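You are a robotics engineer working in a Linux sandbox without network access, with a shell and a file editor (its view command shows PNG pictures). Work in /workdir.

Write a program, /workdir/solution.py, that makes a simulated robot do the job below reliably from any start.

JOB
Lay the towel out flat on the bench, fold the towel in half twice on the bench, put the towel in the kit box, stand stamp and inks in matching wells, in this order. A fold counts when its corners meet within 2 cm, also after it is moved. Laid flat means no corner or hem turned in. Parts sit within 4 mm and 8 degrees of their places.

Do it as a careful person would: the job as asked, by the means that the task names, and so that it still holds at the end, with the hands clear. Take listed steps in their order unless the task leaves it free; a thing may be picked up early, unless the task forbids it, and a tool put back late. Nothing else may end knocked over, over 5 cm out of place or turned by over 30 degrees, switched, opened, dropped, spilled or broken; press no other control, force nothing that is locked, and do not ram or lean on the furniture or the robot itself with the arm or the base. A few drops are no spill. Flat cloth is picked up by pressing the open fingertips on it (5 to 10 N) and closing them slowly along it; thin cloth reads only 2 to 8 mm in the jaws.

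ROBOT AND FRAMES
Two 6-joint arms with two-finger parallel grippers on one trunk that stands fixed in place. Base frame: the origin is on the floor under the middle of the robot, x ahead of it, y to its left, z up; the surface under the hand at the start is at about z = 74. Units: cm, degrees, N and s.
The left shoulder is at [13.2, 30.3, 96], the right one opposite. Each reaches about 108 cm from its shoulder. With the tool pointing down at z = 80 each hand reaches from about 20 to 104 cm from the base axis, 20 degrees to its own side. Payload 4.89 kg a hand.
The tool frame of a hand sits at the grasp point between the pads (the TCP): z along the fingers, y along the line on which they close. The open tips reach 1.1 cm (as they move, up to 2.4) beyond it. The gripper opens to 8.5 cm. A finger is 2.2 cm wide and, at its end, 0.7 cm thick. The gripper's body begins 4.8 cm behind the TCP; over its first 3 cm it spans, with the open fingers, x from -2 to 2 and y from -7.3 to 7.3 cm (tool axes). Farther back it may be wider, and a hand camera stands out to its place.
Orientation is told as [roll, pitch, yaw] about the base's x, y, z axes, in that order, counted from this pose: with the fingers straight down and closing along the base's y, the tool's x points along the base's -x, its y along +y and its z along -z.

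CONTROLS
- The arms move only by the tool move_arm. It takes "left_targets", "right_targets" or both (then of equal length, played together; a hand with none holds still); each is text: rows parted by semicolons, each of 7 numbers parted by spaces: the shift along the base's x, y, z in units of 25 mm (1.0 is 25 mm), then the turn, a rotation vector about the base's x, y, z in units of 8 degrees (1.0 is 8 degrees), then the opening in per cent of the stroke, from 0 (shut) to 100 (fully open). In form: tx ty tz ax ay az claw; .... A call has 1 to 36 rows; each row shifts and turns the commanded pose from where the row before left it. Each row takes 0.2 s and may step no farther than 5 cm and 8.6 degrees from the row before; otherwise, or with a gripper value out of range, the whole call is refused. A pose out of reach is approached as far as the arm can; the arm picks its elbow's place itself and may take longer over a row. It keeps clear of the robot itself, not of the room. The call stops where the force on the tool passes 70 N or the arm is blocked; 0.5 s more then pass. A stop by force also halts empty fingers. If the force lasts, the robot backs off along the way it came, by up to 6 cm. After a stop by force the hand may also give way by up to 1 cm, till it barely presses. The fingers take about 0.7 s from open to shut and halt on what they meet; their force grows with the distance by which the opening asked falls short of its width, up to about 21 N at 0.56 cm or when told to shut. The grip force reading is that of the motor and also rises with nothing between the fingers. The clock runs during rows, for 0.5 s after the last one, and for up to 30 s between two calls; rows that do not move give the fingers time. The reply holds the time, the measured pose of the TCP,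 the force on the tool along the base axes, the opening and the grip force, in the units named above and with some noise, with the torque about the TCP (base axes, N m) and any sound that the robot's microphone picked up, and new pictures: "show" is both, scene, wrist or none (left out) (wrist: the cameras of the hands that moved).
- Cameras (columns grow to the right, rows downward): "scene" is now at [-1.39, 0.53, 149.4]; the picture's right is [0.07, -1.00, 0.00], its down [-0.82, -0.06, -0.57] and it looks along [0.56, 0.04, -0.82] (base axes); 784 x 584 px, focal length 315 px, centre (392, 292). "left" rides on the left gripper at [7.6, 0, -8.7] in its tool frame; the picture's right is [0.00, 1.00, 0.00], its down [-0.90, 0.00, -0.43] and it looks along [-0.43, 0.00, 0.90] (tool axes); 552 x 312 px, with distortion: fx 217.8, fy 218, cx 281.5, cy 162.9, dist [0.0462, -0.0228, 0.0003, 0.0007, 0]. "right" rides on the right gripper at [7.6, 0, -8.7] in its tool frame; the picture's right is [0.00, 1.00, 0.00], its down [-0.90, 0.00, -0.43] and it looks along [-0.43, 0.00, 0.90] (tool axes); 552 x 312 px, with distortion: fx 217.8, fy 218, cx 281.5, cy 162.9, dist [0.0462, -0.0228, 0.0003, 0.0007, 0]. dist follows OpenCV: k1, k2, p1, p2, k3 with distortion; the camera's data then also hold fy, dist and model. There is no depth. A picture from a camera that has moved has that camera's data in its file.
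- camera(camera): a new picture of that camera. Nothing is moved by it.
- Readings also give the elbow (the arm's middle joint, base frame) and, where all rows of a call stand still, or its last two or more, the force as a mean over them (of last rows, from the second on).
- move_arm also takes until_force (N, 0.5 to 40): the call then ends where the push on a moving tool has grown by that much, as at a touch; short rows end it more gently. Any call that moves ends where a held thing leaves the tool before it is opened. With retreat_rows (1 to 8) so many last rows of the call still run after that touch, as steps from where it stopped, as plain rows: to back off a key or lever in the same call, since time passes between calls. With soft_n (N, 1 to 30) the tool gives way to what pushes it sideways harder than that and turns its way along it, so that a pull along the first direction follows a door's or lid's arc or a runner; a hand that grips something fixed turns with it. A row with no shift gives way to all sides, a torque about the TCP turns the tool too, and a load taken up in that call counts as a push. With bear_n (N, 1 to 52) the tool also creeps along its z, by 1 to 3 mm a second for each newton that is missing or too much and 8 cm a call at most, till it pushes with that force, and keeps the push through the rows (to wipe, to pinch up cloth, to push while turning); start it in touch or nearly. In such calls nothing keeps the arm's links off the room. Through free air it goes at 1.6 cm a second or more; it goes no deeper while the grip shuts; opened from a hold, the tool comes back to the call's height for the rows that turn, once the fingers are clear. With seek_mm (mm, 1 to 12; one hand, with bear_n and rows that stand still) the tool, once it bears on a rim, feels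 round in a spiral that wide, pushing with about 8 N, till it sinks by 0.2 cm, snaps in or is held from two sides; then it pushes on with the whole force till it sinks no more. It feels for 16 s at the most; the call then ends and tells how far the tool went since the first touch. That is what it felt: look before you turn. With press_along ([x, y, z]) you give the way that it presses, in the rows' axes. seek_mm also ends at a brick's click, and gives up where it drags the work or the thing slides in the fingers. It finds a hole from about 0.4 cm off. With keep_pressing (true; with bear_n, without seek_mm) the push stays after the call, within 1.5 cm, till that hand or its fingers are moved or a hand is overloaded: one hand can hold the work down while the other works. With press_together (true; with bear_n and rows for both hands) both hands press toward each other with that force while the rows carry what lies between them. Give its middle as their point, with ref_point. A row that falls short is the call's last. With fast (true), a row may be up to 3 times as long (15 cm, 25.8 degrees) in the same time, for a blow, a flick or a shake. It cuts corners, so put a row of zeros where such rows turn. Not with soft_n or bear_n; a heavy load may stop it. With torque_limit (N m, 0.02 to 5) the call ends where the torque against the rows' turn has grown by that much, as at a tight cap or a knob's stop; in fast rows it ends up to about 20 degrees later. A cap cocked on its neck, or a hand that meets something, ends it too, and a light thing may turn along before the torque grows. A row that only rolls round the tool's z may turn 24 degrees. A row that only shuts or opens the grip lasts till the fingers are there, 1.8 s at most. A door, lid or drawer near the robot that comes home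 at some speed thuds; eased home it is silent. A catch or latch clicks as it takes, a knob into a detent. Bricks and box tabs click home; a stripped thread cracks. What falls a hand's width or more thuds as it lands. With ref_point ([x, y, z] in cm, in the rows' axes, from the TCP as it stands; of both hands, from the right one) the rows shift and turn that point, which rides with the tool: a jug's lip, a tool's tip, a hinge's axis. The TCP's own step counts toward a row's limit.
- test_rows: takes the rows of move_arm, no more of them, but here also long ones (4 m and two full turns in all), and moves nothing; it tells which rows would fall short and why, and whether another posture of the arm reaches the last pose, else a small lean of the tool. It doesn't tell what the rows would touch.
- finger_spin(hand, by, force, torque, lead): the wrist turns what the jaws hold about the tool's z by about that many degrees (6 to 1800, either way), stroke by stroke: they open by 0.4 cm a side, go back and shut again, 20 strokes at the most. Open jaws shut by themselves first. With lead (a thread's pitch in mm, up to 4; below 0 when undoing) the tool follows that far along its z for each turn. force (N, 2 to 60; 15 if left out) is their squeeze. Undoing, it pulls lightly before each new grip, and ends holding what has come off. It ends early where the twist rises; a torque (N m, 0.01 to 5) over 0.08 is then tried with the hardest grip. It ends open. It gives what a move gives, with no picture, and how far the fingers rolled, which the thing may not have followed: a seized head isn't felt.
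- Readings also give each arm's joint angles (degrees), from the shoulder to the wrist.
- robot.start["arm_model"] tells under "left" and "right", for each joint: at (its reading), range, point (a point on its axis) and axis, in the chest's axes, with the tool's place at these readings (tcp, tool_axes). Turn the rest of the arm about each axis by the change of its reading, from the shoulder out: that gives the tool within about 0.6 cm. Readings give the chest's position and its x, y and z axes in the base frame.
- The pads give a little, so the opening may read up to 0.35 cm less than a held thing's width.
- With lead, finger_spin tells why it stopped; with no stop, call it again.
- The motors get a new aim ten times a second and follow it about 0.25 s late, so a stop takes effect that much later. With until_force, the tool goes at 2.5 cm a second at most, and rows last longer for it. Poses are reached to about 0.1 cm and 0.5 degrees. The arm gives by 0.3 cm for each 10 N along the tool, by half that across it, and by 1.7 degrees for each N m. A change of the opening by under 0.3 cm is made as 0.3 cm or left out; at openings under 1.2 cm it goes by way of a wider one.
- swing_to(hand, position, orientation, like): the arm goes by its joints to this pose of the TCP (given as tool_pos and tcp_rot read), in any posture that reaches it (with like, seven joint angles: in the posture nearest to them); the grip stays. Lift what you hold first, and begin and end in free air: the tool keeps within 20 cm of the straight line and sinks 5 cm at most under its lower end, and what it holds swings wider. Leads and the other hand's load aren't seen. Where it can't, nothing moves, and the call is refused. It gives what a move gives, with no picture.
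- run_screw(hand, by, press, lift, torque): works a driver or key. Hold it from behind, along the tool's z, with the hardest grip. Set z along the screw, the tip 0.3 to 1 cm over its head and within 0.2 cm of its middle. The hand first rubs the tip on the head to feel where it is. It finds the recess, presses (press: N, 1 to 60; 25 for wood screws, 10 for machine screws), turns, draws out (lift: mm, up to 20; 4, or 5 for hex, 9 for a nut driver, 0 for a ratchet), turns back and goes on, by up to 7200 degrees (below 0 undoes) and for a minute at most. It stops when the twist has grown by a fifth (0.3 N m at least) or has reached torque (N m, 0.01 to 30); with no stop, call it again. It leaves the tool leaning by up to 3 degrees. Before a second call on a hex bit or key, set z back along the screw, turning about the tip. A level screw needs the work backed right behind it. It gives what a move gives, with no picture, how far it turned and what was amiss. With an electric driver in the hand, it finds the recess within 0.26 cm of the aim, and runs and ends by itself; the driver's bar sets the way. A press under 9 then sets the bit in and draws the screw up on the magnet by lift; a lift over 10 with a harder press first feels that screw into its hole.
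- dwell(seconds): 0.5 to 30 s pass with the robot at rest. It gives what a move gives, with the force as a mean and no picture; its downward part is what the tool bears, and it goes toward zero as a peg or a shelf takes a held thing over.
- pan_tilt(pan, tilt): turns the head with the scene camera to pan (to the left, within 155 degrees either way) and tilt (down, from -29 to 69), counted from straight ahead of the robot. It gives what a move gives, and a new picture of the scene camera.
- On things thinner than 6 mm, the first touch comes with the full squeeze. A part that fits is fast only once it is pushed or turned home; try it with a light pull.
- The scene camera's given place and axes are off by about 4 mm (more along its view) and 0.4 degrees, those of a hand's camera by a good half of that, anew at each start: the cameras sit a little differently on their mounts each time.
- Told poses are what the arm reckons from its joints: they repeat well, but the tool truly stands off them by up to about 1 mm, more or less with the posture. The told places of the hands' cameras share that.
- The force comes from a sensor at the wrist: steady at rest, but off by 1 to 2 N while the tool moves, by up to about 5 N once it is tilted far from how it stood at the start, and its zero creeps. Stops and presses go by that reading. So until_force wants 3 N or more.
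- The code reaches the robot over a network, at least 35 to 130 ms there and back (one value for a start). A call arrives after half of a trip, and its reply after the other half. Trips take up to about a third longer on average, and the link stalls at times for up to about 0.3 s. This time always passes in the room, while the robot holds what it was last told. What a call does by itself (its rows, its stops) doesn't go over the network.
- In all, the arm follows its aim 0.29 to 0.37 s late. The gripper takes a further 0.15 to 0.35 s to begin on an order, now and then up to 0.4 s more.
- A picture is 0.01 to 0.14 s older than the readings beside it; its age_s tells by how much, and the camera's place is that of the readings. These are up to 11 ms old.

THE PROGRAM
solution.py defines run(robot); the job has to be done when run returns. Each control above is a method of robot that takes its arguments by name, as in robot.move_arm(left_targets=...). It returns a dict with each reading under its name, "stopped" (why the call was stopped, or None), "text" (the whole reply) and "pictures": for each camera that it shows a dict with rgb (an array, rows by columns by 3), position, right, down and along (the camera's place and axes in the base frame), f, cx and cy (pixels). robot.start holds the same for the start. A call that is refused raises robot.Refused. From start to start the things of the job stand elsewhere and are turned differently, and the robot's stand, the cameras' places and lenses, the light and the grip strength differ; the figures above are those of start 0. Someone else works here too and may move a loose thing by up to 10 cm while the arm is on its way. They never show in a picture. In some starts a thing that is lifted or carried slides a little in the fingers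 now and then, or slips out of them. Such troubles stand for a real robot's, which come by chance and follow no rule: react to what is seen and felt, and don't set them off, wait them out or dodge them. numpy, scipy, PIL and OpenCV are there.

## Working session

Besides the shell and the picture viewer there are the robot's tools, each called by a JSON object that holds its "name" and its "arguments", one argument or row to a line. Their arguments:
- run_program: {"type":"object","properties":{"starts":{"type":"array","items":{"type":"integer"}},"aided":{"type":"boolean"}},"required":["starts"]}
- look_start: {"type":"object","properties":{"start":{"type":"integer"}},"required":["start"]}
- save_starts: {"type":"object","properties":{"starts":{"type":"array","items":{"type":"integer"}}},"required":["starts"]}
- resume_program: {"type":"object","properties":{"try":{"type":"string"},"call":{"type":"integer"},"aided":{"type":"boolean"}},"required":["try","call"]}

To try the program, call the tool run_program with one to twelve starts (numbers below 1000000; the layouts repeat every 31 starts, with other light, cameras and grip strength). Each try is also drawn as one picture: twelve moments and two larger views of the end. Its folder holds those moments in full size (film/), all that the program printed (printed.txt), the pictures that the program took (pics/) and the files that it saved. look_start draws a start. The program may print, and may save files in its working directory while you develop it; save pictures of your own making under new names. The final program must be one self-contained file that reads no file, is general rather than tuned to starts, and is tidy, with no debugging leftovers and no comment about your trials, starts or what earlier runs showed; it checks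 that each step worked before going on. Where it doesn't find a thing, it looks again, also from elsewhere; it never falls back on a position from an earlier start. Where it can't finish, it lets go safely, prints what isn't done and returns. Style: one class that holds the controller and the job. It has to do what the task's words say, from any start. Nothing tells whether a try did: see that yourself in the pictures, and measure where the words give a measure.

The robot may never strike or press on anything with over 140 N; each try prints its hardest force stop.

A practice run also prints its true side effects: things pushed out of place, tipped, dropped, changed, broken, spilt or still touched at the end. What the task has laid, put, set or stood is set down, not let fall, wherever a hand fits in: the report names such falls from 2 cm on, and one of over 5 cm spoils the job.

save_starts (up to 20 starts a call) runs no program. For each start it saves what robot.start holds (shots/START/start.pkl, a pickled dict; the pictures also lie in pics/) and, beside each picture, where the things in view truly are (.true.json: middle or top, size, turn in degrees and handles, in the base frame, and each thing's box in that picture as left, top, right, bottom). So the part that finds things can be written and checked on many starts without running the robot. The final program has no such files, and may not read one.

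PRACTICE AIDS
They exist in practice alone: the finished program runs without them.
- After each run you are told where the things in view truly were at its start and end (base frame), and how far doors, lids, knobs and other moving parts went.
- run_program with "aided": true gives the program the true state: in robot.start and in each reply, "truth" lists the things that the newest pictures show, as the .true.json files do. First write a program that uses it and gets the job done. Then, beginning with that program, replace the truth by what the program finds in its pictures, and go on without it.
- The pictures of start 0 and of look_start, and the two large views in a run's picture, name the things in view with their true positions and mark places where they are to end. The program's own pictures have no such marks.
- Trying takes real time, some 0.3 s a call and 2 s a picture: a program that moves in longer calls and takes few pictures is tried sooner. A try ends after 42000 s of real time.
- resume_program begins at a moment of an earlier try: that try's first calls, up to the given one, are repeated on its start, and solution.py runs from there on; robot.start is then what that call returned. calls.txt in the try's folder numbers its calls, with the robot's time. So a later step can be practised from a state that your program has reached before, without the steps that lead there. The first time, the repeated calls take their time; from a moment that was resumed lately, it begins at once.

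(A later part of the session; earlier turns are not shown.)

```bash
cd /workdir && grep -n "def pair_poses" -A62 tmp/src_045/60_fold.py | cut -c1-150; grep -h "touch_down/travel" runs/045_start{1,3,12}/log.txt | awk 'NF>8' | tail -4 | cut -c1-200
```

```text
100:    def pair_poses(self, *placing):
101-        chosen = self.side_by_side(*placing)
102-        if chosen is None:
103-            raise RuntimeError("the hands have no room beside each other")
104-        return {hand: option.pose for hand, option in chosen.items()}
105-
106-    def take_end(self, hold):
107-        """Pinch an end.  If a hand hasn't got all its layers, let go again and give False."""
108-        self.pinch(hold.grips, hold.layers * LAYER)
109-        if min(map(self.width, HANDS)) > self.least[hold.layers]:
110-            return True
111-        self.release_end([*(hold.bite + 0.5) * hold.out, 0.0])
112-        return False
113-
114-    def release_end(self, back):
115-        """Open both hands, draw them back off the cloth, and part them."""
116-        self.set_jaws(HANDS, max(map(self.width, HANDS)) + 1.2)
117-        poses = {hand: self.pose(hand) + [*back, 0, 0, 0] for hand in HANDS}
118-        self.move({hand: [pose, self.shifted(pose, z=BENCH_Z + 9), self.shifted(pose, (0, 14 * SIDE[hand]), BENCH_Z + 12)]
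119-                   for hand, pose in poses.items()}, step=2.0)
120-
121-    def crosswise_plans(self, shape, bite):
122-        """The ways to take either end of the strip, draw it along, and lay it on the other end."""
123-        corners = self.corners_of(shape)
124-        for end, side in product(HANDS, (FAR, NEAR)):
125-            moving, lying = ({"left": corners[side][own].point, "right": corners[-side][own].point}
126-                             for own in (end, OTHER[end]))
127-            lifted, goal = corners[FAR][end], corners[FAR][OTHER[end]]
128-            out = self.unit(lifted.point - goal.point)
129-            hold = self.end_hold(moving, out, bite, 2, (shape.centre, 0.0))
130-            for drag in range(0, 37, 6) if hold else ():
131-                drawn = {hand: point + drag * out for hand, point in lying.items()}
132-                if self.elbow_room(np.linspace(*drawn.values(), 5) + PAD_LONG * out).min() < 2.0:
133-                    break
134-                offset = hold.middle + 2 * bite * out - lifted.point
135-                again = self.boxing_hold(drawn.values(), -out, bite)
136-                laid = again and self.side_by_side(hold, goal.point + drag * out + offset, BENCH_Z + 2, 0, 44 * out)
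137-                if laid:
138-                    cost = hold.cost + again.cost + sum(option.cost for option in laid.values()) + drag / 15
139-                    yield SimpleNamespace(hold=hold, offset=offset, cost=cost,
140-                                          goal=self.changed(goal, point=goal.point + drag * out))
141-
142-    def fold_crosswise(self, tolerance):
143-        """Fold the strip end over end.  Gives the way from the new crease to the open end."""
144-        for bite in self.bites2:
145-            shape = self.scan(self.inspect(TOWEL_LONG, PAD_SHORT, tolerance))
146-            plan = min(self.crosswise_plans(shape, bite), key=lambda plan: plan.cost, default=None)
147-            if plan and self.take_end(plan.hold):
148-                self.turn_over(plan.hold, plan.goal, plan.offset)
149-                return -plan.hold.out
150-        raise RuntimeError("the end of the folded towel could not be pinched")
151-
152-    def turn_over(self, hold, goal, offset):
153-        """Lift the strip's end, see where the other end has got to, and lay the one on the other."""
154-        way = TOWEL_LONG - 2 * hold.bite
155-        scale = way / (TOWEL_SHORT - 2 * INSET)
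156-
157-        def follow(profile):
158-            stops = [self.pair_poses(hold, goal.point + offset + (1 - share) * way * hold.out,
159-                                     BENCH_Z + max(scale * height, 2.0), 0,
160-                                     np.interp(share, (0.6, 0.9), (0, 44)) * hold.out)
161-                     for share, height in profile]
162-            self.carry({hand: [stop[hand] for stop in stops] for hand in HANDS}, step=2.0)
285 t576 r1925 pinch/touch_down/travel  l[90.8,40.6,76.8,-54.9,-1.3,-1.6] F[-0.3,0.3,-0.2] w3.4 r[85.8,0.6,76.9,43.9,-1.2,1.8] F[0.1,-0.4,0.8] w3.4 
304 t619 r2041 pinch/touch_down/travel  l[91.3,45.9,76.9,-25.8,-0.9,-2.1] F[-0.5,-0.9,-0.4] w3.4 r[89.9,3.8,76.9,-11.5,11.2,-0.4] F[0.5,0.2,0.9] w3.4 
335 t696 r2277 pinch/touch_down/travel  l[83.0,45.6,76.8,-35.3,-1.0,-1.4] F[-0.7,-0.3,-0.5] w3.43 r[88.2,3.7,76.8,40.8,4.1,6.3] F[-0.1,-0.5,0.3] w3.4 
354 t739 r2384 pinch/touch_down/travel  l[92.8,44.7,76.8,-66.8,-1.8,-1.0] F[-0.5,-1.2,0.0] w3.43 r[93.6,2.7,76.8,14.5,16.0,6.0] F[0.3,-0.6,0.8] w3.4 
```

```bash
cd /workdir && cat > dev/g2.py <<'EOF'

OPEN=(4.6,4.6); EDGE=(2.0,2.0); DRAG=8; ORDER='A'; FORCE=(8,10); BACK=.5; TILT=35
def K_(j,tag,fr):
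    j.picture('scene'); K=np.array(j.truth['towel']['own_corners']); m=(j.pose('left')+j.pose('right'))[:2]/2
    A=np.array([[*fr,0],[*j.leftward(fr),0],[0,0,1]]); d=lambda a,b:round(float(np.linalg.norm((K[a]-K[b])[:2])),1)
    log('>> K',tag,j.n,str(r1((K-[*m,74.1])@A.T)).replace(' ',''),'03/12',d(0,3),d(1,2),'01/23',d(0,1),d(2,3),'top',round(j.truth['towel']['top_z']-74,1),'w',[j.width(h) for h in HANDS],'span',round(j.gap(*map(j.pose,HANDS)),1))
def rpose(j,o,way,s,height,tilt):
    up=j.at(o.point+s*way,BENCH_Z+height,o.yaw,o.lean*j.leftward(way))
    return j.unwound(o.hand,j.pose_of(up[:3],j.turn_of(j.at(up,0,0,-tilt*way))*j.turn_of(up)))
def plan_ridge(j,ends,way,stops,op):
    best=None
    for pts in (ends,ends[::-1]):
        opts={}
        for h,p in zip(HANDS,pts):
            opts[h]=[]
            for turn,lean in product((-90,90),(0,7,-7,14,-14,21,-21,28,-28,35,-35)):
                o=SimpleNamespace(hand=h,point=p,yaw=j.heading(way)+turn,lean=lean,cost=abs(lean)); P=[rpose(j,o,way,*s) for s in [(0,1.5,0)]+stops]
                if len(j.manageable(h,P,1.6))==len(P): o.B=[j.body(h,q,op if i==0 else 1) for i,q in enumerate(P)]; opts[h].append(o)
        for a,b in sorted(product(*opts.values()),key=lambda ab:ab[0].cost**2+ab[1].cost**2):
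            if min(j.apart(x,y) for x,y in zip(a.B,b.B))>ARM_GAP-1:
                if best is None or a.cost**2+b.cost**2<best[0]: best=(a.cost**2+b.cost**2,{'left':a,'right':b})
                break
    return best and best[1]
def halve(j,shape,way,k,end=None):
    c=j.box_round(shape).corners; m=c.mean(0); S=np.roll(c,-1,0)-c; S=(S-np.roll(S,2,0))/2; i=int((j.unit(S)@way).argmax())
    way=j.unit(S[i]); L=np.linalg.norm(S[i])/2-OPEN[k]/2; cr=S[(i+1)%4]; W=np.linalg.norm(cr); ends=[m+s*(W/2-EDGE[k])*j.unit(cr) for s in(1,-1)]
    e=(L+DRAG)/2 if end is None else end; s0=e-L-DRAG
    stops=[(s0,L+2,0),(s0+2,L-1,0),(s0+DRAG+3.5,L-3.2,8),(e-.2*L-.5,.36*L,TILT*.7),(e,1.3,TILT)]
    P=plan_ridge(j,ends,way,stops,OPEN[k]); log('>> PLAN',round(L,1),round(W,1),P and [(h,r1(o.point),round(o.yaw),o.lean) for h,o in P.items()])
    j.touch_down({h:rpose(j,o,way,0,0,0) for h,o in P.items()},dict.fromkeys(HANDS,OPEN[k])); K_(j,'down',way)
    j.stroke({h:way*1e-3 for h in HANDS},0.0,FORCE[k],(4,9,3)); j.lift(HANDS,3,step=1.0); K_(j,'pinched',way)
    j.tauten(W-2*EDGE[k]+1.0,dict.fromkeys(HANDS,.5)); mid=(j.pose('left')+j.pose('right'))[:2]/2
    for h,o in P.items(): o.point=j.pose(h)[:2]-BACK/2*j.unit(j.pose(h)[:2]-mid)
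    for tag,part in(('hang',stops[:1]),('brush',stops[1:3]),('laid',stops[3:])):
        j.carry({h:[rpose(j,o,way,*s) for s in part] for h,o in P.items()},step=1.6,ease=3); K_(j,tag,way)
    j.set_jaws(HANDS,1.8); ps={h:j.pose(h) for h in HANDS}; mid=(ps['left']+ps['right'])[:2]/2
    j.move({h:[j.shifted(p,2.5*way,p[2]+1.5),j.shifted(p,4*way,p[2]+6),j.shifted(p,4*way+8*j.unit(p[:2]-mid),p[2]+12)] for h,p in ps.items()},step=2.5)
    j.towel_near=m+(e-L/2)*way; j.park('right'); shape=j.find_towel(45); K_(j,'f%d'%(k+1),way); return shape
@resumed
def run(j):
    j.limit=5000; j.towel_near=j.site.centre; shape=j.scan(j.find_towel())
    for k,way in enumerate({'A':(j.site.ahead,j.site.left),'a':(-j.site.ahead,j.site.left),'B':(j.site.left,j.site.ahead),'b':(-j.site.left,-j.site.ahead)}[ORDER]): shape=halve(j,shape,way,k)
    print(j.n,round(time.time()-j.t0))
EOF
cat > dev/v2.sh <<'EOF'
#!/bin/bash
cd /workdir; echo "$1" > dev/v.py; dev/build.sh dev/harness.py dev/gaps.py dev/saved.py dev/g2.py dev/v.py; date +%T
EOF
chmod +x dev/v2.sh; python3 dev/save.py 046_start1:71 049_start29:83 049_start26:86 && dev/v2.sh "ORDER='A'"; cat tmp/fake.py | head -60 | cut -c1-220
```

```text
06:50:08
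# smoke test of the motion code with a kinematic stand-in for the robot
import sys; sys.path.insert(0,'dev')
from off import *
def shp(j,c,u,L,W):
    v=j.leftward(u); K=[c+a*L/2*u+b*W/2*v for a,b in((1,1),(-1,1),(-1,-1),(1,-1))]
    o=j.evened(np.vstack([np.linspace(K[i],K[(i+1)%4],200)[:-1] for i in range(4)])); g=j.grid_around(c,40,1,74)
    return SimpleNamespace(outline=o,centre=c,area=L*W,cut=np.zeros(len(o),bool),pictures=[],grid=g,weave=np.ones((80,80),complex))
def fake(s):
    j=job(s); j.T=0; j.slack=2; j.low=99; j.W=0.19; j.least={2:.2,4:.25}; j.bites2=(3.4,); j.bites4=(4.,)
    def call(control,**k):
        n=0; R={h:np.array([r.split() for r in k[h+'_targets'].split(';')],float) for h in HANDS if h+'_targets' in k}
        for h,r in R.items():
            assert len(r)<=36 and np.linalg.norm(r[:,:3],axis=1).max()<=(6 if 'fast' in k else 2) and np.linalg.norm(r[:,3:6],axis=1).max()<=8.6/8,(len(r),r); n=len(r)
        for i in range(n):
            for h,r in R.items():
                j.state[h+'_tool_pos']=j.state[h+'_tool_pos']+2.5*r[i,:3]*(0.7 if 'until_force' in k else 1)
                j.state[h+'_tcp_rot']=(Rotation.from_rotvec(8*r[i,3:6],degrees=True)*Rotation.from_euler('xyz',j.state[h+'_tcp_rot'],degrees=True)).as_euler('xyz',degrees=True)
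                j.state[h+'_grip_width']=max(r[i,6]*.085,j.W if 'bear_n' in k and r[0,6]>0 or j.width(h)==j.W else 0)
            rb=j.room_between({h:j.pose(h) for h in HANDS})
            if rb<min(j.low-3,0.5): import traceback; print([f.name for f in traceback.extract_stack()][-7:-2],round(rb,1),j.pose("left"),j.pose("right"))
            j.low=min(j.low,rb)
        j.T+=n*.2+.5; j.state['stopped']=None; return {'stopped':None}
    j.call=call; j.picture=lambda c:None; j.find_box=lambda:None
    j.silhouette=lambda *a:j.shape
    j.towel_near=j.site.centre; j.park(*HANDS)
    return j
if __name__=='__main__':
  import time
  I=lambda v:str(np.round(v).astype(int).tolist()).replace(' ','')
  for s in map(int,sys.argv[1:]):
    j=fake(s); j.shape=shp(j,j.on_site(0,0),j.site.left,47.3,34.4); o=[]
    j.bench.left=np.array([0,1.]); j.bench.brink=LAY[s][1]+79; j.find_brink=lambda n:None; j.bench.inside=np.min([41.5,79]-abs(j.bench.grid.points[...,:2]-LAY[s]),axis=2)
    g=j.best_pair(j.likely_pairs(j.shape)); 
    j.spread(g); j.sight=lambda c,p:c.point
    j.fold_lengthwise(j.shape); j.shape=shp(j,j.towel_near,j.site.left,47.3,17.2); t=time.time(); j.L=47.3; T=j.T
    sh,ce,di=j.shove,j.clasp_end,j.draw_in
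    def shove(p): sh(p); j.shape=shp(j,p.last[:2],j.toward(p.last[2]),j.L,17.2); o.append(p.hand[0]+I([*p.last,np.hypot(*p.poses[0][4:6])]))
    j.shove=shove; j.clasp_end=lambda c:(o.append('CL'+I([*c.point,c.yaw,c.lean,c.last_tilt])),ce(c)); j.draw_in=lambda e,t:(o.append('IN'+e.hand[0]+I([*e.pose[4:6],*e.last[4:6]])),di(e,t))
    try:
        j.W=.6; j.holding=lambda:[h for h in HANDS if j.opening[h]==0]; h=j.fold_crosswise(2); j.L=23.6; j.shape=shp(j,j.towel_near,j.toward(h),23.6,17.2); j.box_towel(h,2)
    except RuntimeError as e: o.append(str(e)[4:40]*('hangs' not in str(e)))
    print(s,I(j.site.centre),round(j.T-T),round(time.time()-t),round(j.low,1),*o,flush=True)
```

{"name": "resume_program", "arguments": {
  "try": "046_start1",
  "call": 71,
  "aided": true
}}

```text
start 1: the program ran to its end; ended at 224 s after 30 calls; force stops 0; side effects: none; picture: runs/050_start1/film.png
truly, at the start (base frame, cm): towel middle [75.6, 25.4, 76.8], its own corners [[71.7, 38.5, 74.1], [82.8, 27.7, 74.1], [62.9, 14.8, 74.1], [74.1, 34.4, 78.4]], 15% lying open; bench top [82.3, -29.5, 74.0], turned -90.0 degrees; kit box top [58.8, -21.2, 74.5], turned -90.0 degrees; dot stamp middle [59.9, -47.3, 77.6], turned -177.0 degrees; red ink pot middle [66.5, -47.0, 76.9], turned -87.0 degrees; yellow ink pot middle [53.4, -47.7, 76.9], turned -87.0 degrees; green ink pot middle [46.8, -48.0, 76.9], turned -87.0 degrees; blue ink pot middle [73.1, -46.6, 76.9], turned -87.0 degrees; ink tray middle [59.9, -47.3, 74.5], turned -87.0 degrees; kit box middle [58.8, -24.5, 75.8], turned -90.0 degrees
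truly, at the end (base frame, cm): towel middle [72.8, 18.3, 74.2], its own corners [[65.8, 42.3, 74.4], [64.2, -5.0, 74.5], [64.3, -5.3, 74.1], [65.8, 41.9, 74.3]], 51% lying open; bench top [82.3, -29.5, 74.0], turned -90.0 degrees; kit box top [58.8, -21.2, 74.5], turned -90.0 degrees; dot stamp middle [59.9, -47.3, 77.6], turned -177.0 degrees; red ink pot middle [66.5, -47.0, 76.9], turned -87.0 degrees; yellow ink pot middle [53.4, -47.7, 76.9], turned -87.0 degrees; green ink pot middle [46.8, -48.0, 76.9], turned -87.0 degrees; blue ink pot middle [73.1, -46.6, 76.9], turned -87.0 degrees; kit box middle [58.8, -24.5, 75.8], turned -90.0 degrees; ink tray middle [59.9, -47.3, 74.5], turned -87.0 degrees
EXC AttributeError: 'NoneType' object has no attribute 'items'
```

```bash
cd /workdir && dev/v2.sh "ORDER='B'"
```

```text
06:57:58
```

{"name": "resume_program", "arguments": {
  "try": "046_start1",
  "call": 71,
  "aided": true
}}

```text
start 1: the program ran to its end; ended at 170 s after 8 calls; force stops 0; side effects: none; picture: runs/051_start1/film.png
truly, at the start (base frame, cm): towel middle [75.6, 25.4, 76.8], its own corners [[71.7, 38.5, 74.1], [82.8, 27.7, 74.1], [62.9, 14.8, 74.1], [74.1, 34.4, 78.4]], 15% lying open; bench top [82.3, -29.5, 74.0], turned -90.0 degrees; kit box top [58.8, -21.2, 74.5], turned -90.0 degrees; dot stamp middle [59.9, -47.3, 77.6], turned -177.0 degrees; red ink pot middle [66.5, -47.0, 76.9], turned -87.0 degrees; yellow ink pot middle [53.4, -47.7, 76.9], turned -87.0 degrees; green ink pot middle [46.8, -48.0, 76.9], turned -87.0 degrees; blue ink pot middle [73.1, -46.6, 76.9], turned -87.0 degrees; ink tray middle [59.9, -47.3, 74.5], turned -87.0 degrees; kit box middle [58.8, -24.5,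 75.8], turned -90.0 degrees
truly, at the end (base frame, cm): towel middle [69.0, 18.3, 74.1], its own corners [[52.6, 42.0, 74.9], [51.2, -4.4, 74.3], [85.2, -5.9, 74.4], [86.3, 40.9, 74.2]], 99% lying open; bench top [82.3, -29.5, 74.0], turned -90.0 degrees; kit box top [58.8, -21.2, 74.5], turned -90.0 degrees; dot stamp middle [59.9, -47.3, 77.6], turned -177.0 degrees; red ink pot middle [66.5, -47.0, 76.9], turned -87.0 degrees; yellow ink pot middle [53.4, -47.7, 76.9], turned -87.0 degrees; green ink pot middle [46.8, -48.0, 76.9], turned -87.0 degrees; blue ink pot middle [73.1, -46.6, 76.9], turned -87.0 degrees; kit box middle [58.8, -24.5, 75.8], turned -90.0 degrees
EXC AttributeError: 'NoneType' object has no attribute 'items'
```

```bash
cd /workdir; for r in 050 051; do echo == $r; grep -E "^>> (K|PLAN|SEEN)|Error" runs/${r}_*/log.txt | cut -c4-200; done; rm -f tmp/a.png; python3 dev/sc.py 7 050_start1 051_start1
```

```text
== 050
SEEN 2 area 100 true 0.99 [34.  46.5 34.9 48. ] [0.9 0.1 0.3 1. ] 0.7 Z [0.8 0.2 0.3 0.1] [46.4 34.  46.8 33.7]
SEEN 8 area 100 true 0.99 [34.  46.7 34.9 47.2] [0.8 0.3 0.4 0.6] 0.6 Z [0.8 0.2 0.3 0.1] [46.4 34.  46.8 33.7]
PLAN 14.9 46.9 [('left', [69.7, 39.7], -92, 21), ('right', [68.3, -3.2], -92, 28)]
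K down 12 [[-17.3,23.1,0.8],[-17.0,-23.3,0.2],[17.0,-23.6,0.3],[16.5,23.3,0.1]] 03/12 33.7 34.0 01/23 46.4 46.8 top 1.0 w [4.64, 4.6] span 42.9
K pinched 15 [[-15.2,23.7,0.0],[-15.0,-23.4,0.2],[15.2,-23.5,0.3],[14.2,23.3,0.0]] 03/12 29.3 30.1 01/23 47.1 46.8 top 4.5 w [0.23, 0.23] span 42.9
K hang 18 [[-0.5,23.9,1.1],[-0.2,-23.3,1.1],[1.1,-23.6,1.2],[-0.4,23.3,1.5]] 03/12 0.6 1.4 01/23 47.1 46.9 top 18.4 w [0.23, 0.23] span 43.5
K brush 20 [[-9.6,23.6,0.0],[-9.3,-23.3,0.1],[-8.7,-23.6,0.0],[-8.9,23.3,0.0]] 03/12 0.8 0.7 01/23 46.8 46.9 top 13.1 w [0.23, 0.23] span 43.3
K laid 22 [[-15.7,23.8,0.4],[-15.5,-23.5,0.4],[-15.4,-23.8,0.0],[-15.7,23.4,0.2]] 03/12 0.4 0.3 01/23 47.3 47.2 top 2.5 w [0.23, 0.23] span 43.3
SEEN 29 area 51 true 0.51 [17.4 48.3 17.1 47.2] [0.1 0.9 0.6 0.1] 0.6 Z [0.3 0.4 0.  0.2] [47.3  0.3 47.2  0.4]
K f1 30 [[0.3,46.2,0.3],[0.4,-1.1,0.4],[0.6,-1.4,0.0],[0.3,45.8,0.2]] 03/12 0.4 0.3 01/23 47.3 47.2 top 0.7 w [8.51, 1.82] span 75.3
PLAN 21.6 17.2 None
ributeError: 'NoneType' object has no attribute 'items'
== 051
SEEN 2 area 101 true 0.99 [34.  46.6 34.8 48. ] [0.8 0.1 0.2 1.1] 0.8 Z [0.8 0.2 0.3 0.1] [46.4 34.  46.8 33.7]
SEEN 8 area 100 true 0.99 [34.1 46.6 34.8 47.3] [0.8 0.2 0.3 0.6] 0.6 Z [0.8 0.2 0.3 0.1] [46.4 34.  46.8 33.7]
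PLAN 21.2 34.5 None
ributeError: 'NoneType' object has no attribute 'items'
```

View /workdir/tmp/a.png

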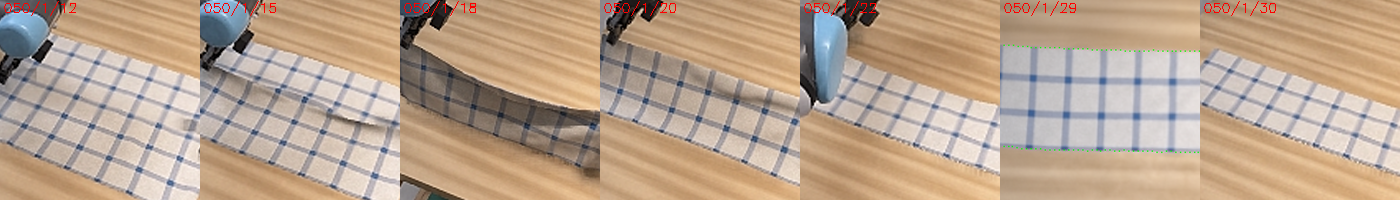

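```bash
cd /workdir && sed -n 58,99p tmp/src_045/60_fold.py | cut -c1-150; grep -h -B3 "take_end/pinch/stroke" runs/045_*/log.txt | grep stroke | cut -c1-190 | head -14; grep -n "def choose_site" -A32 src/30_survey.py; cat dev/off.py | cut -c1-200
```

```text
        for axis, (beyond, along) in zip(axes, (local.T, local.T[::-1])):
            edge = beyond[(abs(beyond) < 2.2) & (abs(along + 4.5) < 2.2)]
            tip = tip + np.median(np.append(edge, 0.0)) * axis
        return tip

    def end_hold(self, corners, out, bite, layers, later):
        """Grips on an end of the folded towel, each hand by one of its corners; or None.

        The wrists stay free for the place and the turn that come `later`.
        """
        left, options = self.unit(corners["left"] - corners["right"]), {}
        roll, (place, turn) = self.roll_over(layers * LAYER, bite + 0.8), later
        for hand, corner in corners.items():
            middle, base = corner - SIDE[hand] * INSET * left - (bite - 0.8) / 2 * out, self.arms[hand].base[:2]
            turns = np.array([0, turn + self.heading(middle - base) - self.heading(place - base)])
            options[hand] = [SimpleNamespace(pose=pose, out=out, bite=bite, cost=(np.hypot(*pose[4:6]) / 20) ** 2,
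                                             shut=pose + [*-(bite + 0.8) / 2 * out, 0, 0, *roll * out])
                             for pose in self.stances(hand, middle, out, roll, bite + 0.8, (1, -1))
                             if abs(self.posture(hand, pose).twist + turns).max() < WRIST_RANGE - 18]
        grips = self.cheapest(options, bite + 0.8)
        return grips and SimpleNamespace(grips=grips, out=out, bite=bite, turn=turn, layers=layers,
                                         middle=sum(corners.values()) / 2 - bite * out,
                                         cost=sum(grip.cost for grip in grips.values()))

    def side_by_side(self, hold, point, z, turn=0.0, lean=0.0):
        """Options that put a held end's middle at a point, leaning as nearly as wished; or None."""
        spin, options = np.array([self.toward(turn), self.toward(turn + 90)]), {}
        for hand, grip in hold.grips.items():
            wish = self.at(point + (grip.shut[:2] - hold.middle) @ spin, z, grip.shut[3] + turn,
                           grip.shut[4:6] @ spin + lean)
            options[hand] = list(self.leanings(hand, self.leaned(hand, wish) if z > BENCH_Z + 10 else wish))
        return self.cheapest(options, 2.0)

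    def leanings(self, hand, wish):
        """The ways to hold the fingertips where they are wished, clear of bench and trunk."""
        for by in product(range(-40, 41, 8), repeat=2):
            pose = wish + [0, 0, 0, 0, *by]
            if np.hypot(*pose[4:6]) < 54 + pose[2] - BENCH_Z and self.comfortable(hand, pose, 0.7):
                joints = self.posture(hand, pose)
                if joints.corner[2] > BENCH_Z + 14 and joints.knuckle[0] > 27 and self.headroom(pose, 2.0) > 0.6:
                    yield SimpleNamespace(pose=pose, cost=(np.hypot(*by) / 20) ** 2)

247 t501 r1499 take_end/pinch/stroke  l[70.3,-25.0,74.3,-1.8,13.3,2.8] F[-0.1,-1.9,10.5] w1.15 r[81.1,-25.2,74.6,-1.9,-28.0,3.9] F[-2.7,-6.6,12.2] w1.21 
267 t540 r1543 take_end/pinch/stroke  l[69.0,35.1,74.5,-3.9,-14.1,-2.2] F[-0.3,1.4,11.4] w0.53 r[58.4,36.2,74.6,-4.2,29.0,-4.8] F[2.3,4.7,12.2] w1.06 
292 t586 r1686 take_end/pinch/stroke  l[57.4,10.9,74.6,-3.1,21.8,5.4] F[0.0,-3.4,10.1] w0.8 r[69.9,10.7,74.4,176.9,0.8,6.6] F[0.6,-2.1,9.1] w0.84 
432 t878 r2572 take_end/pinch/stroke  l[68.8,0.8,74.5,-1.9,-20.6,3.8] F[-2.1,-2.2,11.1] w0.61 r[58.0,1.1,74.3,-2.1,14.6,2.5] F[2.2,-2.1,10.8] w0.34 
451 t910 r2635 take_end/pinch/stroke  l[69.1,2.3,74.5,-1.7,-20.3,3.8] F[-0.8,-2.7,10.5] w0.72 r[58.2,2.7,74.4,-2.1,14.4,2.7] F[2.4,-2.0,9.4] w0.87 
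475 t953 r2751 take_end/pinch/stroke  l[60.1,17.3,74.5,-8.0,13.5,-8.2] F[0.8,2.7,8.8] w0.76 r[71.7,15.6,74.3,171.6,-0.8,-6.3] F[0.5,3.6,10.6] w1.29 
149 t280 r973 take_end/pinch/stroke  l[77.9,4.2,74.4,3.9,-13.7,2.0] F[-0.2,-3.3,10.5] w0.43 r[67.0,3.7,74.6,3.7,28.4,5.2] F[0.5,-3.4,10.7] w1.16 
173 t321 r1122 take_end/pinch/stroke  l[76.8,27.0,74.7,2.4,-20.5,-7.5] F[-2.2,1.9,12.2] w0.73 r[66.2,26.6,74.4,2.7,18.7,-5.4] F[0.6,2.9,10.3] w0.68 
381 t759 r2228 take_end/pinch/stroke  l[82.9,23.1,74.6,7.0,-20.0,-5.6] F[-0.3,2.5,10.5] w0.64 r[72.5,22.1,74.5,6.6,21.8,-0.8] F[0.5,3.3,10.0] w0.45 
406 t804 r2374 take_end/pinch/stroke  l[82.1,15.9,74.5,9.0,-14.3,3.7] F[-1.7,-2.5,10.3] w0.45 r[71.5,14.6,74.7,9.3,27.1,10.9] F[1.3,-2.5,11.9] w0.38 
164 t311 r1066 take_end/pinch/stroke  l[88.4,22.4,74.5,1.3,-13.4,-3.4] F[-3.0,3.1,11.5] w0.59 r[77.8,22.4,74.5,1.0,23.7,-2.6] F[2.8,3.8,11.0] w0.39 
195 t359 r1128 take_end/pinch/stroke  l[64.8,-25.8,74.2,-4.0,7.4,2.6] F[2.2,-3.3,9.3] w0.44 r[76.0,-26.6,74.6,-3.8,-27.7,4.7] F[-0.8,-3.5,11.7] w0.44 
219 t403 r1295 take_end/pinch/stroke  l[66.8,-6.6,74.6,-8.4,20.7,-9.9] F[5.1,1.4,10.3] w0.61 r[77.9,-7.4,74.5,-9.0,-14.8,-4.1] F[-4.1,3.3,10.9] w0.44 
108 t203 r595 take_end/pinch/stroke  l[75.6,0.6,74.3,-1.5,-6.7,3.2] F[-1.3,-3.9,10.5] w1.04 r[64.1,0.7,74.6,-1.9,28.5,2.2] F[0.6,-3.4,9.9] w1.09 
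196:    def choose_site(self):
197-        """The free part of the bench where both hands get at the spread towel best."""
198-        centres = self.bench.grid.points[::2, ::2, :2].reshape(-1, 2)
199-        centres = centres[np.minimum(self.clearance(centres), self.on_bench(centres)) > 16]
200-        if not len(centres):
201-            raise RuntimeError("there is no room to spread the towel")
202-        best = None
203-        for angle in range(-45, 46, 5):
204-            ahead, left = self.toward(angle), self.toward(angle + 90)
205-            outline = centres[:, None] + RIM * [TOWEL_LONG, TOWEL_SHORT] @ [left, ahead]
206-            margins = [self.clearance(outline).min(axis=1) - 1.5,
207-                       self.on_bench(outline).min(axis=1) - 3.5,
208-                       self.bench.depth - (outline @ self.bench.back).max(axis=1) - 7.0]
209-            for hand in HANDS:
210-                side = centres + SIDE[hand] * (TOWEL_LONG / 2 - 1) * left
211-                near, far = (side + way * (TOWEL_SHORT / 2 - 1) * ahead for way in (-1, 1))
212-                x, y = (near - self.arms[hand].base[:2]).T
213-                margins += [self.clearance(near) - 4.0, 31 + 29 * SIDE[hand] * np.arctan2(y, x)]
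214-                margins += [0.6 * (103.0 - np.linalg.norm(corner - self.arms[hand].base[:2], axis=1))
215-                            for corner in (near, far)]
216-            score = -np.exp(-0.6 * np.array(margins)).sum(axis=0) - 1e-4 * abs(angle)
217-            if best is None or score.max() > best.score:
218-                best = SimpleNamespace(score=score.max(), centre=centres[score.argmax()],
219-                                       ahead=ahead, left=left, angle=float(angle))
220-        return best
221-
222-    def on_site(self, ahead, left):
223-        return self.site.centre + ahead * self.site.ahead + left * self.site.left
224-
import sys,pickle,numpy as np
sys.path.insert(0,'/workdir/dev')
from core import *
np.set_printoptions(precision=1,suppress=True,linewidth=200)
LAY={0:(67,15.5),1:(82,-29.5),2:(67,10.5),3:(82,-19.5),4:(87,-14.5),5:(97,-34.5),6:(87,-24.5),7:(77,-24.5),8:(67,-24.5),9:(92,-29.5),11:(62,-9.5),12:(62,10.5),15:(97,-24.5),16:(72,20.5),17:(102,-19.5)
def job(s):
    st=pickle.load(open('/workdir/shots/%d/start.pkl'%s,'rb'))
    j=KitJob(SimpleNamespace(start=st)); b=np.array(LAY[s])+[.3,0]
    g=j.grid(ROOM,.5,74); P=g.points[...,:2]
    j.bench=SimpleNamespace(grid=g,back=np.array([1.,0]),depth=b[0]+41.5,inside=np.min([41.5,79]-abs(P-b),axis=2),clutter=np.linalg.norm(P-b-[-5.3,-58],axis=2)<14)
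    c=b+[-23.5,5]; j.box=SimpleNamespace(along=np.array([1.,0]),across=np.array([0,1.]),centre=c,bay=c+[0,3.3])
    j.parts={n:b+[-21+d,-18] for n,d in zip(INKS+('stamp',),(-12,-6,6,12,0))}
    j.mark_obstacles()
    import glob
    cs=[c for c in sorted(glob.glob('/workdir/runs/0[3-9]*_start%d/ctx00*.pkl'%s))]
    cs=[c for c in cs if hasattr(pickle.load(open(c,'rb'))['bench'],'depth')] if len(cs)<4 else cs
    if cs:
        d=pickle.load(open(cs[-1],'rb')); j.bench,j.box,j.parts=d['bench'],d['box'],d['parts']
    j.real=bool(cs); j.site=j.choose_site(); return j
import glob,json
from t5 import recs
_R={}
def replay(run,n,j=None):
    """the job as it was at camera call n of a run, and that picture"""
    R=_R.setdefault(run,None) or recs('/workdir/runs/'+run); _R[run]=R
    cams=[r for r in R if r[1] in('camera','pan_tilt')]; fs=sorted(glob.glob(f'/workdir/runs/{run}/pics/*.png'),key=lambda f:int(f.split('/')[-1].split('_')[0]))[-len(cams):]
    r,f=min(zip(cams,fs),key=lambda x:abs(x[0][0]-n+.1))
    if j is None:
        j=KitJob(SimpleNamespace(start=r[2])); cs=sorted(glob.glob(f'/workdir/runs/{run}/ctx*.pkl'))
        vars(j).update(pickle.load(open(([c for c in cs if int(c.split('ctx')[1][:-4])<=n] or cs[:1])[-1],'rb')))
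    j.state.update(r[2]); j.truth=r[3]; raw=json.load(open(f[:-3]+'json')); raw['rgb']=cv2.imread(f)[...,::-1]; j.file=f
    return j,j.prepared(f.split('_')[-1][:-4],raw)
def sheet(T,c):
    T=list(T); T+=[T[0]*0]*(-len(T)%c); cv2.imwrite('/workdir/tmp/a.png',np.vstack([np.hstack(T[i:i+c]) for i in range(0,len(T),c)]))
```

```bash
cd /workdir && python3 - <<'EOF'
s=open('dev/g2.py').read()
a=s.index('def plan_ridge'); b=s.index('def halve')
s=s[:a]+'''def plan_ridge(j,ends,way,stops,op):
    best=None
    for pts in (ends,ends[::-1]):
        opts={}
        for h,p in zip(HANDS,pts):
            opts[h]=[]
            for turn,lean,tl in product((-90,90),(0,7,-7,14,-14,21,-21,28,-28,35,-35),(1,.5,0)):
                o=SimpleNamespace(hand=h,point=p,yaw=j.heading(way)+turn,lean=lean,tl=tl,cost=lean**2+300*(1-tl)); P=[rpose(j,o,way,*s) for s in [(0,1.5,0)]+stops]
                if len(j.manageable(h,P,1.6))==len(P): o.B=[j.body(h,P[i],op if i==0 else 1) for i in (0,1,3,-1)]; opts[h].append(o)
        for a,b in sorted(product(*opts.values()),key=lambda ab:ab[0].cost+ab[1].cost):
            if all(j.apart(x,y)>ARM_GAP-1 for x,y in zip(a.B,b.B)):
                if best is None or a.cost+b.cost<best[0]: best=(a.cost+b.cost,{'left':a,'right':b})
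                break
    return best and best[1]
'''+s[b:]
s=s.replace("-tilt*way))","-tilt*o.tl*way))").replace("round(o.yaw),o.lean)","round(o.yaw),o.lean,o.tl)")
open('dev/g2.py','w').write(s)
EOF
dev/v2.sh "ORDER='A'; TILT=20"; cat > tmp/p.py <<'EOF'
import sys; sys.path.insert(0,'dev')
from off import *
exec(open('dev/g2.py').read().split('def halve')[0])
j=job(1); L=21.5; DRAG=8; import time
j.ground=lambda p,r:74+0*p[...,0]
for c in((60,20),(72,18),(72,0),(85,0),(85,25),(60,34),(72,34),(50,0)):
  for ang in (90,-90,45,135,0,180):
    way=j.toward(ang); e=15; s0=e-L-DRAG; TILT=30
    stops=[(s0,L+2,0),(s0+2,L-1,0),(s0+DRAG+3.5,L-3.2,8),(e-.2*L-.5,.36*L,TILT*.7),(e,1.3,TILT)]
    P=plan_ridge(j,[np.array(c)+s*6.6*j.leftward(way) for s in(1,-1)],way,stops,4.6)
    print(c,ang,P and [(round(o.point[0]),round(o.yaw),o.lean,o.tl) for h,o in P.items()],flush=True)
EOF
time python3 tmp/p.py
```

```text
06:58:56
(60, 20) 90 [(67, 0, 7, 1), (53, 0, -21, 0.5)]
(60, 20) -90 [(67, 0, -14, 1), (53, 0, 14, 1)]
(60, 20) 45 None
(60, 20) 135 [(65, 225, 0, 1), (55, 45, -7, 0.5)]
(60, 20) 0 [(60, -90, 0, 1), (60, 90, 0, 0)]
(60, 20) 180 [(60, 270, -7, 0.5), (60, 90, -7, 1)]
(72, 18) 90 [(79, 0, 7, 1), (65, 0, -21, 0)]
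(72, 18) -90 [(79, 0, 0, 1), (65, 0, 28, 1)]
(72, 18) 45 None
(72, 18) 135 [(77, 225, 0, 1), (67, 45, -14, 1)]
(72, 18) 0 [(72, -90, 0, 0.5), (72, -90, 28, 0)]
(72, 18) 180 None
(72, 0) 90 [(65, 0, -35, 1), (79, 0, -7, 0)]
(72, 0) -90 [(79, 0, 7, 0), (65, 0, 35, 1)]
(72, 0) 45 None
(72, 0) 135 None
(72, 0) 0 [(72, -90, 0, 0), (72, 90, 0, 0)]
(72, 0) 180 [(72, 270, 7, 1), (72, 90, -7, 1)]
(85, 0) 90 None
(85, 0) -90 None
(85, 0) 45 None
(85, 0) 135 None
(85, 0) 0 None
(85, 0) 180 None
(85, 25) 90 None
(85, 25) -90 None
(85, 25) 45 None
(85, 25) 135 None
(85, 25) 0 None
(85, 25) 180 None
(60, 34) 90 None
(60, 34) -90 None
(60, 34) 45 None
(60, 34) 135 [(65, 45, 14, 1), (55, 45, -14, 0.5)]
(60, 34) 0 [(60, -90, 0, 1), (60, -90, 21, 0)]
(60, 34) 180 [(60, 90, 0, 0), (60, 90, -35, 1)]
(72, 34) 90 None
(72, 34) -90 None
(72, 34) 45 None
(72, 34) 135 [(77, 225, 0, 1), (67, 45, -21, 1)]
(72, 34) 0 None
(72, 34) 180 None
(50, 0) 90 [(57, 0, 14, 1), (43, 0, -14, 1)]
(50, 0) -90 [(43, 0, 14, 1), (57, 0, -14, 1)]
(50, 0) 45 [(45, -45, 0, 1), (55, 135, 0, 1)]
(50, 0) 135 [(55, 225, 0, 0.5), (45, 45, -7, 1)]
(50, 0) 0 [(50, -90, 0, 1), (50, 90, 0, 1)]
(50, 0) 180 [(50, 270, 0, 1), (50, 90, 0, 1)]
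real	0m31.468s
user	0m31.541s
sys	0m0.064s
```

```bash
cd /workdir && python3 - <<'EOF'
s=open('dev/g2.py').read()
s=s.replace("'A':(j.site.ahead,j.site.left),'a':(-j.site.ahead,j.site.left)","'A':(j.site.ahead,-j.site.left),'a':(-j.site.ahead,-j.site.left)").replace("halve(j,shape,way,k)\n","halve(j,shape,way,k,END[k])\n").replace("OPEN=(4.6,4.6);","END=(None,None); OPEN=(4.6,4.6);")
s=s.replace("j.towel_near=j.site.centre; shape","j.call('pan_tilt',pan=j.heading(j.site.centre),tilt=45.); j.towel_near=j.site.centre; shape")
s=s.replace("    j.picture('scene'); K=","    tag in('pinched','hang','laid') and j.gap(*map(j.pose,HANDS))<30 and [j.picture(h) for h in HANDS]; j.picture('scene'); K=")
open('dev/g2.py','w').write(s)
EOF
dev/v2.sh "ORDER='A'; TILT=20; END=(1,None)"
```

```text
06:59:40
```

{"name": "resume_program", "arguments": {
  "try": "046_start1",
  "call": 71,
  "aided": true
}}

```text
start 1: the program ran to its end; ended at 274 s after 57 calls; force stops 0; side effects: none; picture: runs/052_start1/film.png
truly, at the start (base frame, cm): towel middle [75.6, 25.4, 76.8], its own corners [[71.7, 38.5, 74.1], [82.8, 27.7, 74.1], [62.9, 14.8, 74.1], [74.1, 34.4, 78.4]], 15% lying open; bench top [82.3, -29.5, 74.0], turned -90.0 degrees; kit box top [58.8, -21.2, 74.5], turned -90.0 degrees; dot stamp middle [59.9, -47.3, 77.6], turned -177.0 degrees; red ink pot middle [66.5, -47.0, 76.9], turned -87.0 degrees; yellow ink pot middle [53.4, -47.7, 76.9], turned -87.0 degrees; green ink pot middle [46.8, -48.0, 76.9], turned -87.0 degrees; blue ink pot middle [73.1, -46.6, 76.9], turned -87.0 degrees; ink tray middle [59.9, -47.3, 74.5], turned -87.0 degrees; kit box middle [58.8, -24.5, 75.8], turned -90.0 degrees
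truly, at the end (base frame, cm): towel middle [62.5, 14.1, 74.4], its own corners [[54.6, 26.0, 74.6], [54.8, 24.6, 74.1], [55.8, 26.1, 74.1], [55.4, 26.3, 74.5]], 26% lying open; bench top [82.3, -29.5, 74.0], turned -90.0 degrees; kit box top [58.8, -21.2, 74.5], turned -90.0 degrees; dot stamp middle [59.9, -47.3, 77.6], turned -177.0 degrees; red ink pot middle [66.5, -47.0, 76.9], turned -87.0 degrees; yellow ink pot middle [53.4, -47.7, 76.9], turned -87.0 degrees; green ink pot middle [46.8, -48.0, 76.9], turned -87.0 degrees; blue ink pot middle [73.1, -46.6, 76.9], turned -87.0 degrees; kit box middle [58.8, -24.5, 75.8], turned -90.0 degrees; ink tray middle [59.9, -47.3, 74.5], turned -87.0 degrees
57 308
```

```bash
cd /workdir; for r in 052; do echo == $r; grep -E "^>> (K|PLAN|SEEN)|Error" runs/${r}_*/log.txt | cut -c4-200 | tail -n +3; done; rm -f tmp/a.png; python3 dev/sc.py 7 052_start1
```

```text
== 052
PLAN 14.9 46.9 [('left', [69.7, 39.7], -92, 0, 1), ('right', [68.4, -3.2], -92, 0, 1)]
K down 13 [[-17.3,23.1,0.8],[-17.1,-23.3,0.2],[17.0,-23.6,0.3],[16.5,23.2,0.1]] 03/12 33.7 34.0 01/23 46.4 46.8 top 1.0 w [4.6, 4.64] span 43.0
K pinched 16 [[-15.1,23.7,0.0],[-15.0,-23.4,0.2],[15.0,-23.7,0.3],[14.6,23.3,0.1]] 03/12 29.6 30.0 01/23 47.1 46.9 top 4.4 w [0.23, 0.23] span 43.0
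K hang 19 [[-2.4,23.6,1.5],[-1.8,-23.4,1.4],[-0.2,-23.7,1.3],[-1.1,23.2,1.7]] 03/12 1.4 1.6 01/23 47.0 46.9 top 18.6 w [0.23, 0.23] span 43.4
K brush 21 [[-9.2,23.6,0.0],[-8.8,-23.5,0.3],[-8.0,-23.5,0.0],[-8.1,23.0,0.0]] 03/12 1.3 0.8 01/23 47.1 46.5 top 13.4 w [0.23, 0.23] span 43.4
K laid 23 [[-15.5,23.7,0.5],[-15.4,-23.5,0.5],[-15.2,-23.7,0.0],[-15.3,23.2,0.3]] 03/12 0.5 0.3 01/23 47.2 46.9 top 2.8 w [0.23, 0.23] span 43.5
SEEN 30 area 51 true 0.51 [17.4 48.  17.2 47.2] [0.1 0.7 0.5 0.1] 0.5 Z [0.5 0.5 0.  0.3] [47.2  0.4 46.9  0.5]
K f1 31 [[-4.9,46.1,0.5],[-5.0,-1.1,0.5],[-4.7,-1.3,0.0],[-4.8,45.6,0.3]] 03/12 0.5 0.4 01/23 47.2 46.9 top 1.0 w [8.51, 1.82] span 71.7
PLAN 21.5 17.3 [('left', [69.4, 18.0], -2, -14, 1), ('right', [56.1, 18.5], -2, 14, 1)]
K down 35 [[-24.0,-8.1,0.5],[23.3,-8.4,0.5],[23.5,-8.1,0.0],[-23.5,-8.0,0.3]] 03/12 0.5 0.4 01/23 47.2 46.9 top 0.9 w [4.64, 4.64] span 13.3
K pinched 40 [[-21.8,-7.7,0.5],[20.3,-8.0,0.4],[20.8,-7.6,0.0],[-21.5,-7.6,0.3]] 03/12 0.3 0.6 01/23 42.1 42.3 top 4.5 w [0.61, 0.87] span 13.2
K hang 45 [[-2.3,-8.5,1.5],[1.0,-8.2,1.7],[-0.3,-7.6,0.6],[-1.7,-7.3,0.9]] 03/12 1.4 1.4 01/23 3.3 1.4 top 25.0 w [0.61, 0.49] span 13.2
K brush 47 [[-9.5,-9.2,0.1],[-7.3,-8.6,0.0],[-9.5,-7.7,0.0],[-9.7,-8.3,0.2]] 03/12 0.9 2.3 01/23 2.3 0.7 top 19.9 w [0.46, 0.49] span 13.2
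K laid 51 [[-22.2,-8.4,0.5],[-20.8,-8.2,0.0],[-22.3,-7.2,0.0],[-22.5,-7.6,0.4]] 03/12 0.9 1.8 01/23 1.4 0.4 top 2.8 w [0.46, 0.49] span 13.2
SEEN 56 area 27 true 0.26 [17.9 25.1 17.3 24.2] [0.8 0.8 0.4 0.3] 0.7 Z [0.5 0.  0.  0.4] [1.4 1.8 0.4 0.9]
K f2 57 [[-36.0,-1.8,0.5],[-34.6,-1.6,0.0],[-36.1,-0.6,0.0],[-36.3,-1.0,0.4]] 03/12 0.9 1.8 01/23 1.4 0.4 top 2.8 w [8.51, 1.75] span 57.8
```

View /workdir/tmp/a.png

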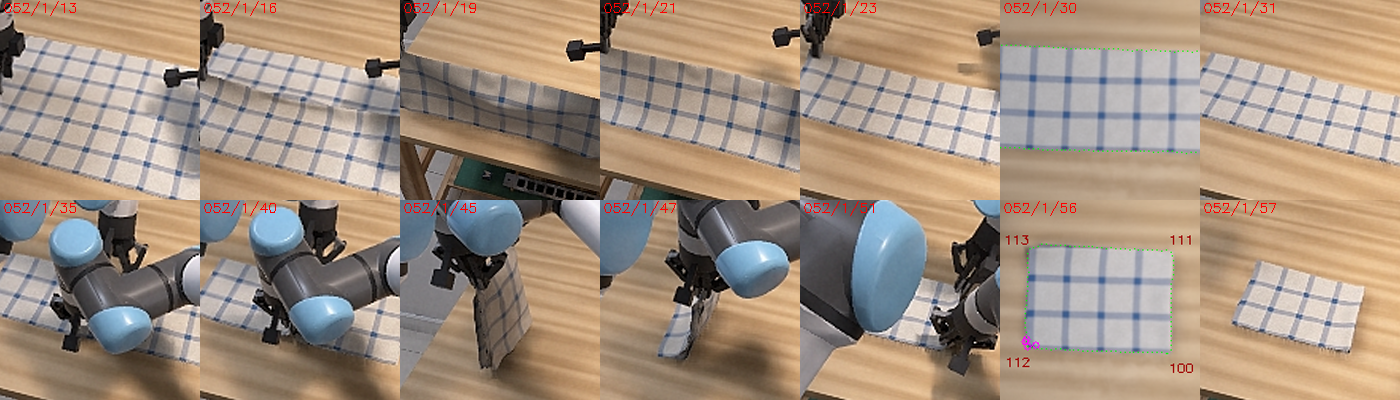

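```bash
cd /workdir && sed -n 100,195p src/30_survey.py; grep -n "placing\|shove\|grazing" src/5[05]*.py src/70*.py
```

```text
        reach = int((radius + 0.7) / grid.cell)
        distance = grid.cell * np.hypot(*np.mgrid[-reach:reach + 1, -reach:reach + 1])
        filled = (distance < radius - 0.1) & (distance > (radius - 0.55) * hollow - 0.01)
        around = (distance > radius + 0.25) & (distance < radius + 0.7)
        core = distance < 1.3
        kernel = filled / filled.sum() - 0.6 * around / around.sum() - hollow * core / core.sum()
        match = cv2.filter2D(mask, -1, kernel.astype(np.float32), borderType=cv2.BORDER_CONSTANT)
        match = cv2.GaussianBlur(match, (0, 0), 0.1 / grid.cell)
        best = np.unravel_index(match.argmax(), match.shape)
        return grid.points[best][:2] if match[best] > (0.45 if hollow else 0.62) else None

    def box_in(self, picture, near):
        """The kit box, placed by its rings or the pots in them; None unless three show."""
        low, high = (self.grid_around(near, 28, 0.1, z) for z in (WELL_Z, TRAY_Z + POT_HEIGHT - 0.4))
        rings = {rank: self.round_things(picture, high, ink, CAP_RADIUS, False) if ink in self.done
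                 else self.round_things(picture, low, ink, RING_RADIUS, True)
                 for rank, ink in enumerate(INKS)}
        rings = {rank: ring for rank, ring in rings.items() if ring is not None}
        if len(rings) < 3:
            return None
        slope, first = np.polyfit(list(rings), list(rings.values()), 1)
        if (abs(np.linalg.norm(slope) - WELL_PITCH) > 0.3
                or any(self.gap(first + rank * slope, ring) > 0.4 for rank, ring in rings.items())):
            return None
        along = -self.unit(slope)
        across = self.leftward(along)
        middle = first + 1.5 * slope
        wells = {ink: middle + (1.5 - rank) * WELL_PITCH * along for rank, ink in enumerate(INKS)}
        wells["stamp"] = wells["red"] + STAMP_PITCH * along
        centre = wells["yellow"] + 0.2 * along + 10.9 * across
        return SimpleNamespace(along=along, across=across, wells=wells, centre=centre,
                               bay=centre + 3.3 * across)

    def views_over(self, near):
        """Pictures of the bench round a point, by the right hand from one place after another."""
        for aside, distance, yaw in (((0, 0), 40, 90), ((0, -10), 50, 90), ((-6, 4), 46, 45),
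                                     ((6, 10), 54, 90)):
            self.travel({"right": self.viewpoint("right", near + aside, distance, [yaw])})
            yield self.picture("right")

    def find_kit(self, near):
        """Place the box and the pots; the stamp is first looked for amid the pots."""
        for picture in self.views_over(near):
            self.box = self.box or self.box_in(picture, near)
            grid = self.grid_around(near, 32, 0.1, TRAY_Z + POT_HEIGHT)
            for ink in INKS:
                cap = self.round_things(picture, grid, ink, CAP_RADIUS, False)
                if cap is not None:
                    self.parts.setdefault(ink, cap)
            if self.box and len(self.parts) == len(INKS):
                self.parts["stamp"] = np.median(list(self.parts.values()), axis=0)
                return
        raise RuntimeError("the kit box or a pot was not found")

    def find_box(self):
        near = self.box.wells["yellow"]
        for picture in self.views_over(near):
            box = self.box_in(picture, near)
            if box:
                self.box = box
                return
        raise RuntimeError("the kit box was not found")

    def depth_in_box(self, points):
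        axes = np.column_stack([self.box.along, self.box.across])
        return BOX_HALF - np.abs((points[..., :2] - self.box.centre) @ axes).max(axis=-1)

    def depth_in_bay(self, points):
        axes = np.column_stack([self.box.along, self.box.across])
        return (BAY_HALVES - np.abs((points[..., :2] - self.box.bay) @ axes)).min(axis=-1)

    def mark_obstacles(self):
        """Add to the map how far each cell is from the box, the tray and other things."""
        points = self.bench.grid.points[..., :2]
        taken = self.bench.clutter | (self.depth_in_box(points) > 0)
        pots = np.array(list(self.parts.values()))
        axes = np.linalg.svd(pots - pots.mean(axis=0))[2].T
        taken |= ((points @ axes > (pots @ axes).min(axis=0) - [2.8, 3.5])
                  & (points @ axes < (pots @ axes).max(axis=0) + [2.8, 3.5])).all(axis=2)
        self.bench.clear = self.bench.grid.cell * (ndimage.distance_transform_edt(~taken)
                                                   - ndimage.distance_transform_edt(taken))

    def clearance(self, points):
        return self.read(self.bench.grid, self.bench.clear, points)

    def on_bench(self, points):
        return self.read(self.bench.grid, self.bench.inside, points)

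    def elbow_room(self, points):
        """How far a point on the bench is from other things, or from slipping off its edge."""
        return np.minimum(self.clearance(points), self.on_bench(points) + 1.2)

    def footing(self, points):
        """The least room round these points, if they are all on the bench or all in the bay."""
        return max(self.elbow_room(points).min(), self.depth_in_bay(points).min())

src/50_towel_hold.py:360:                plan = self.plan_shove(np.array([[*spot + step * way, 0.0] for step in (0, 3, 6)]), (0,), 3.0)
src/50_towel_hold.py:362:                    self.shove(plan)
```

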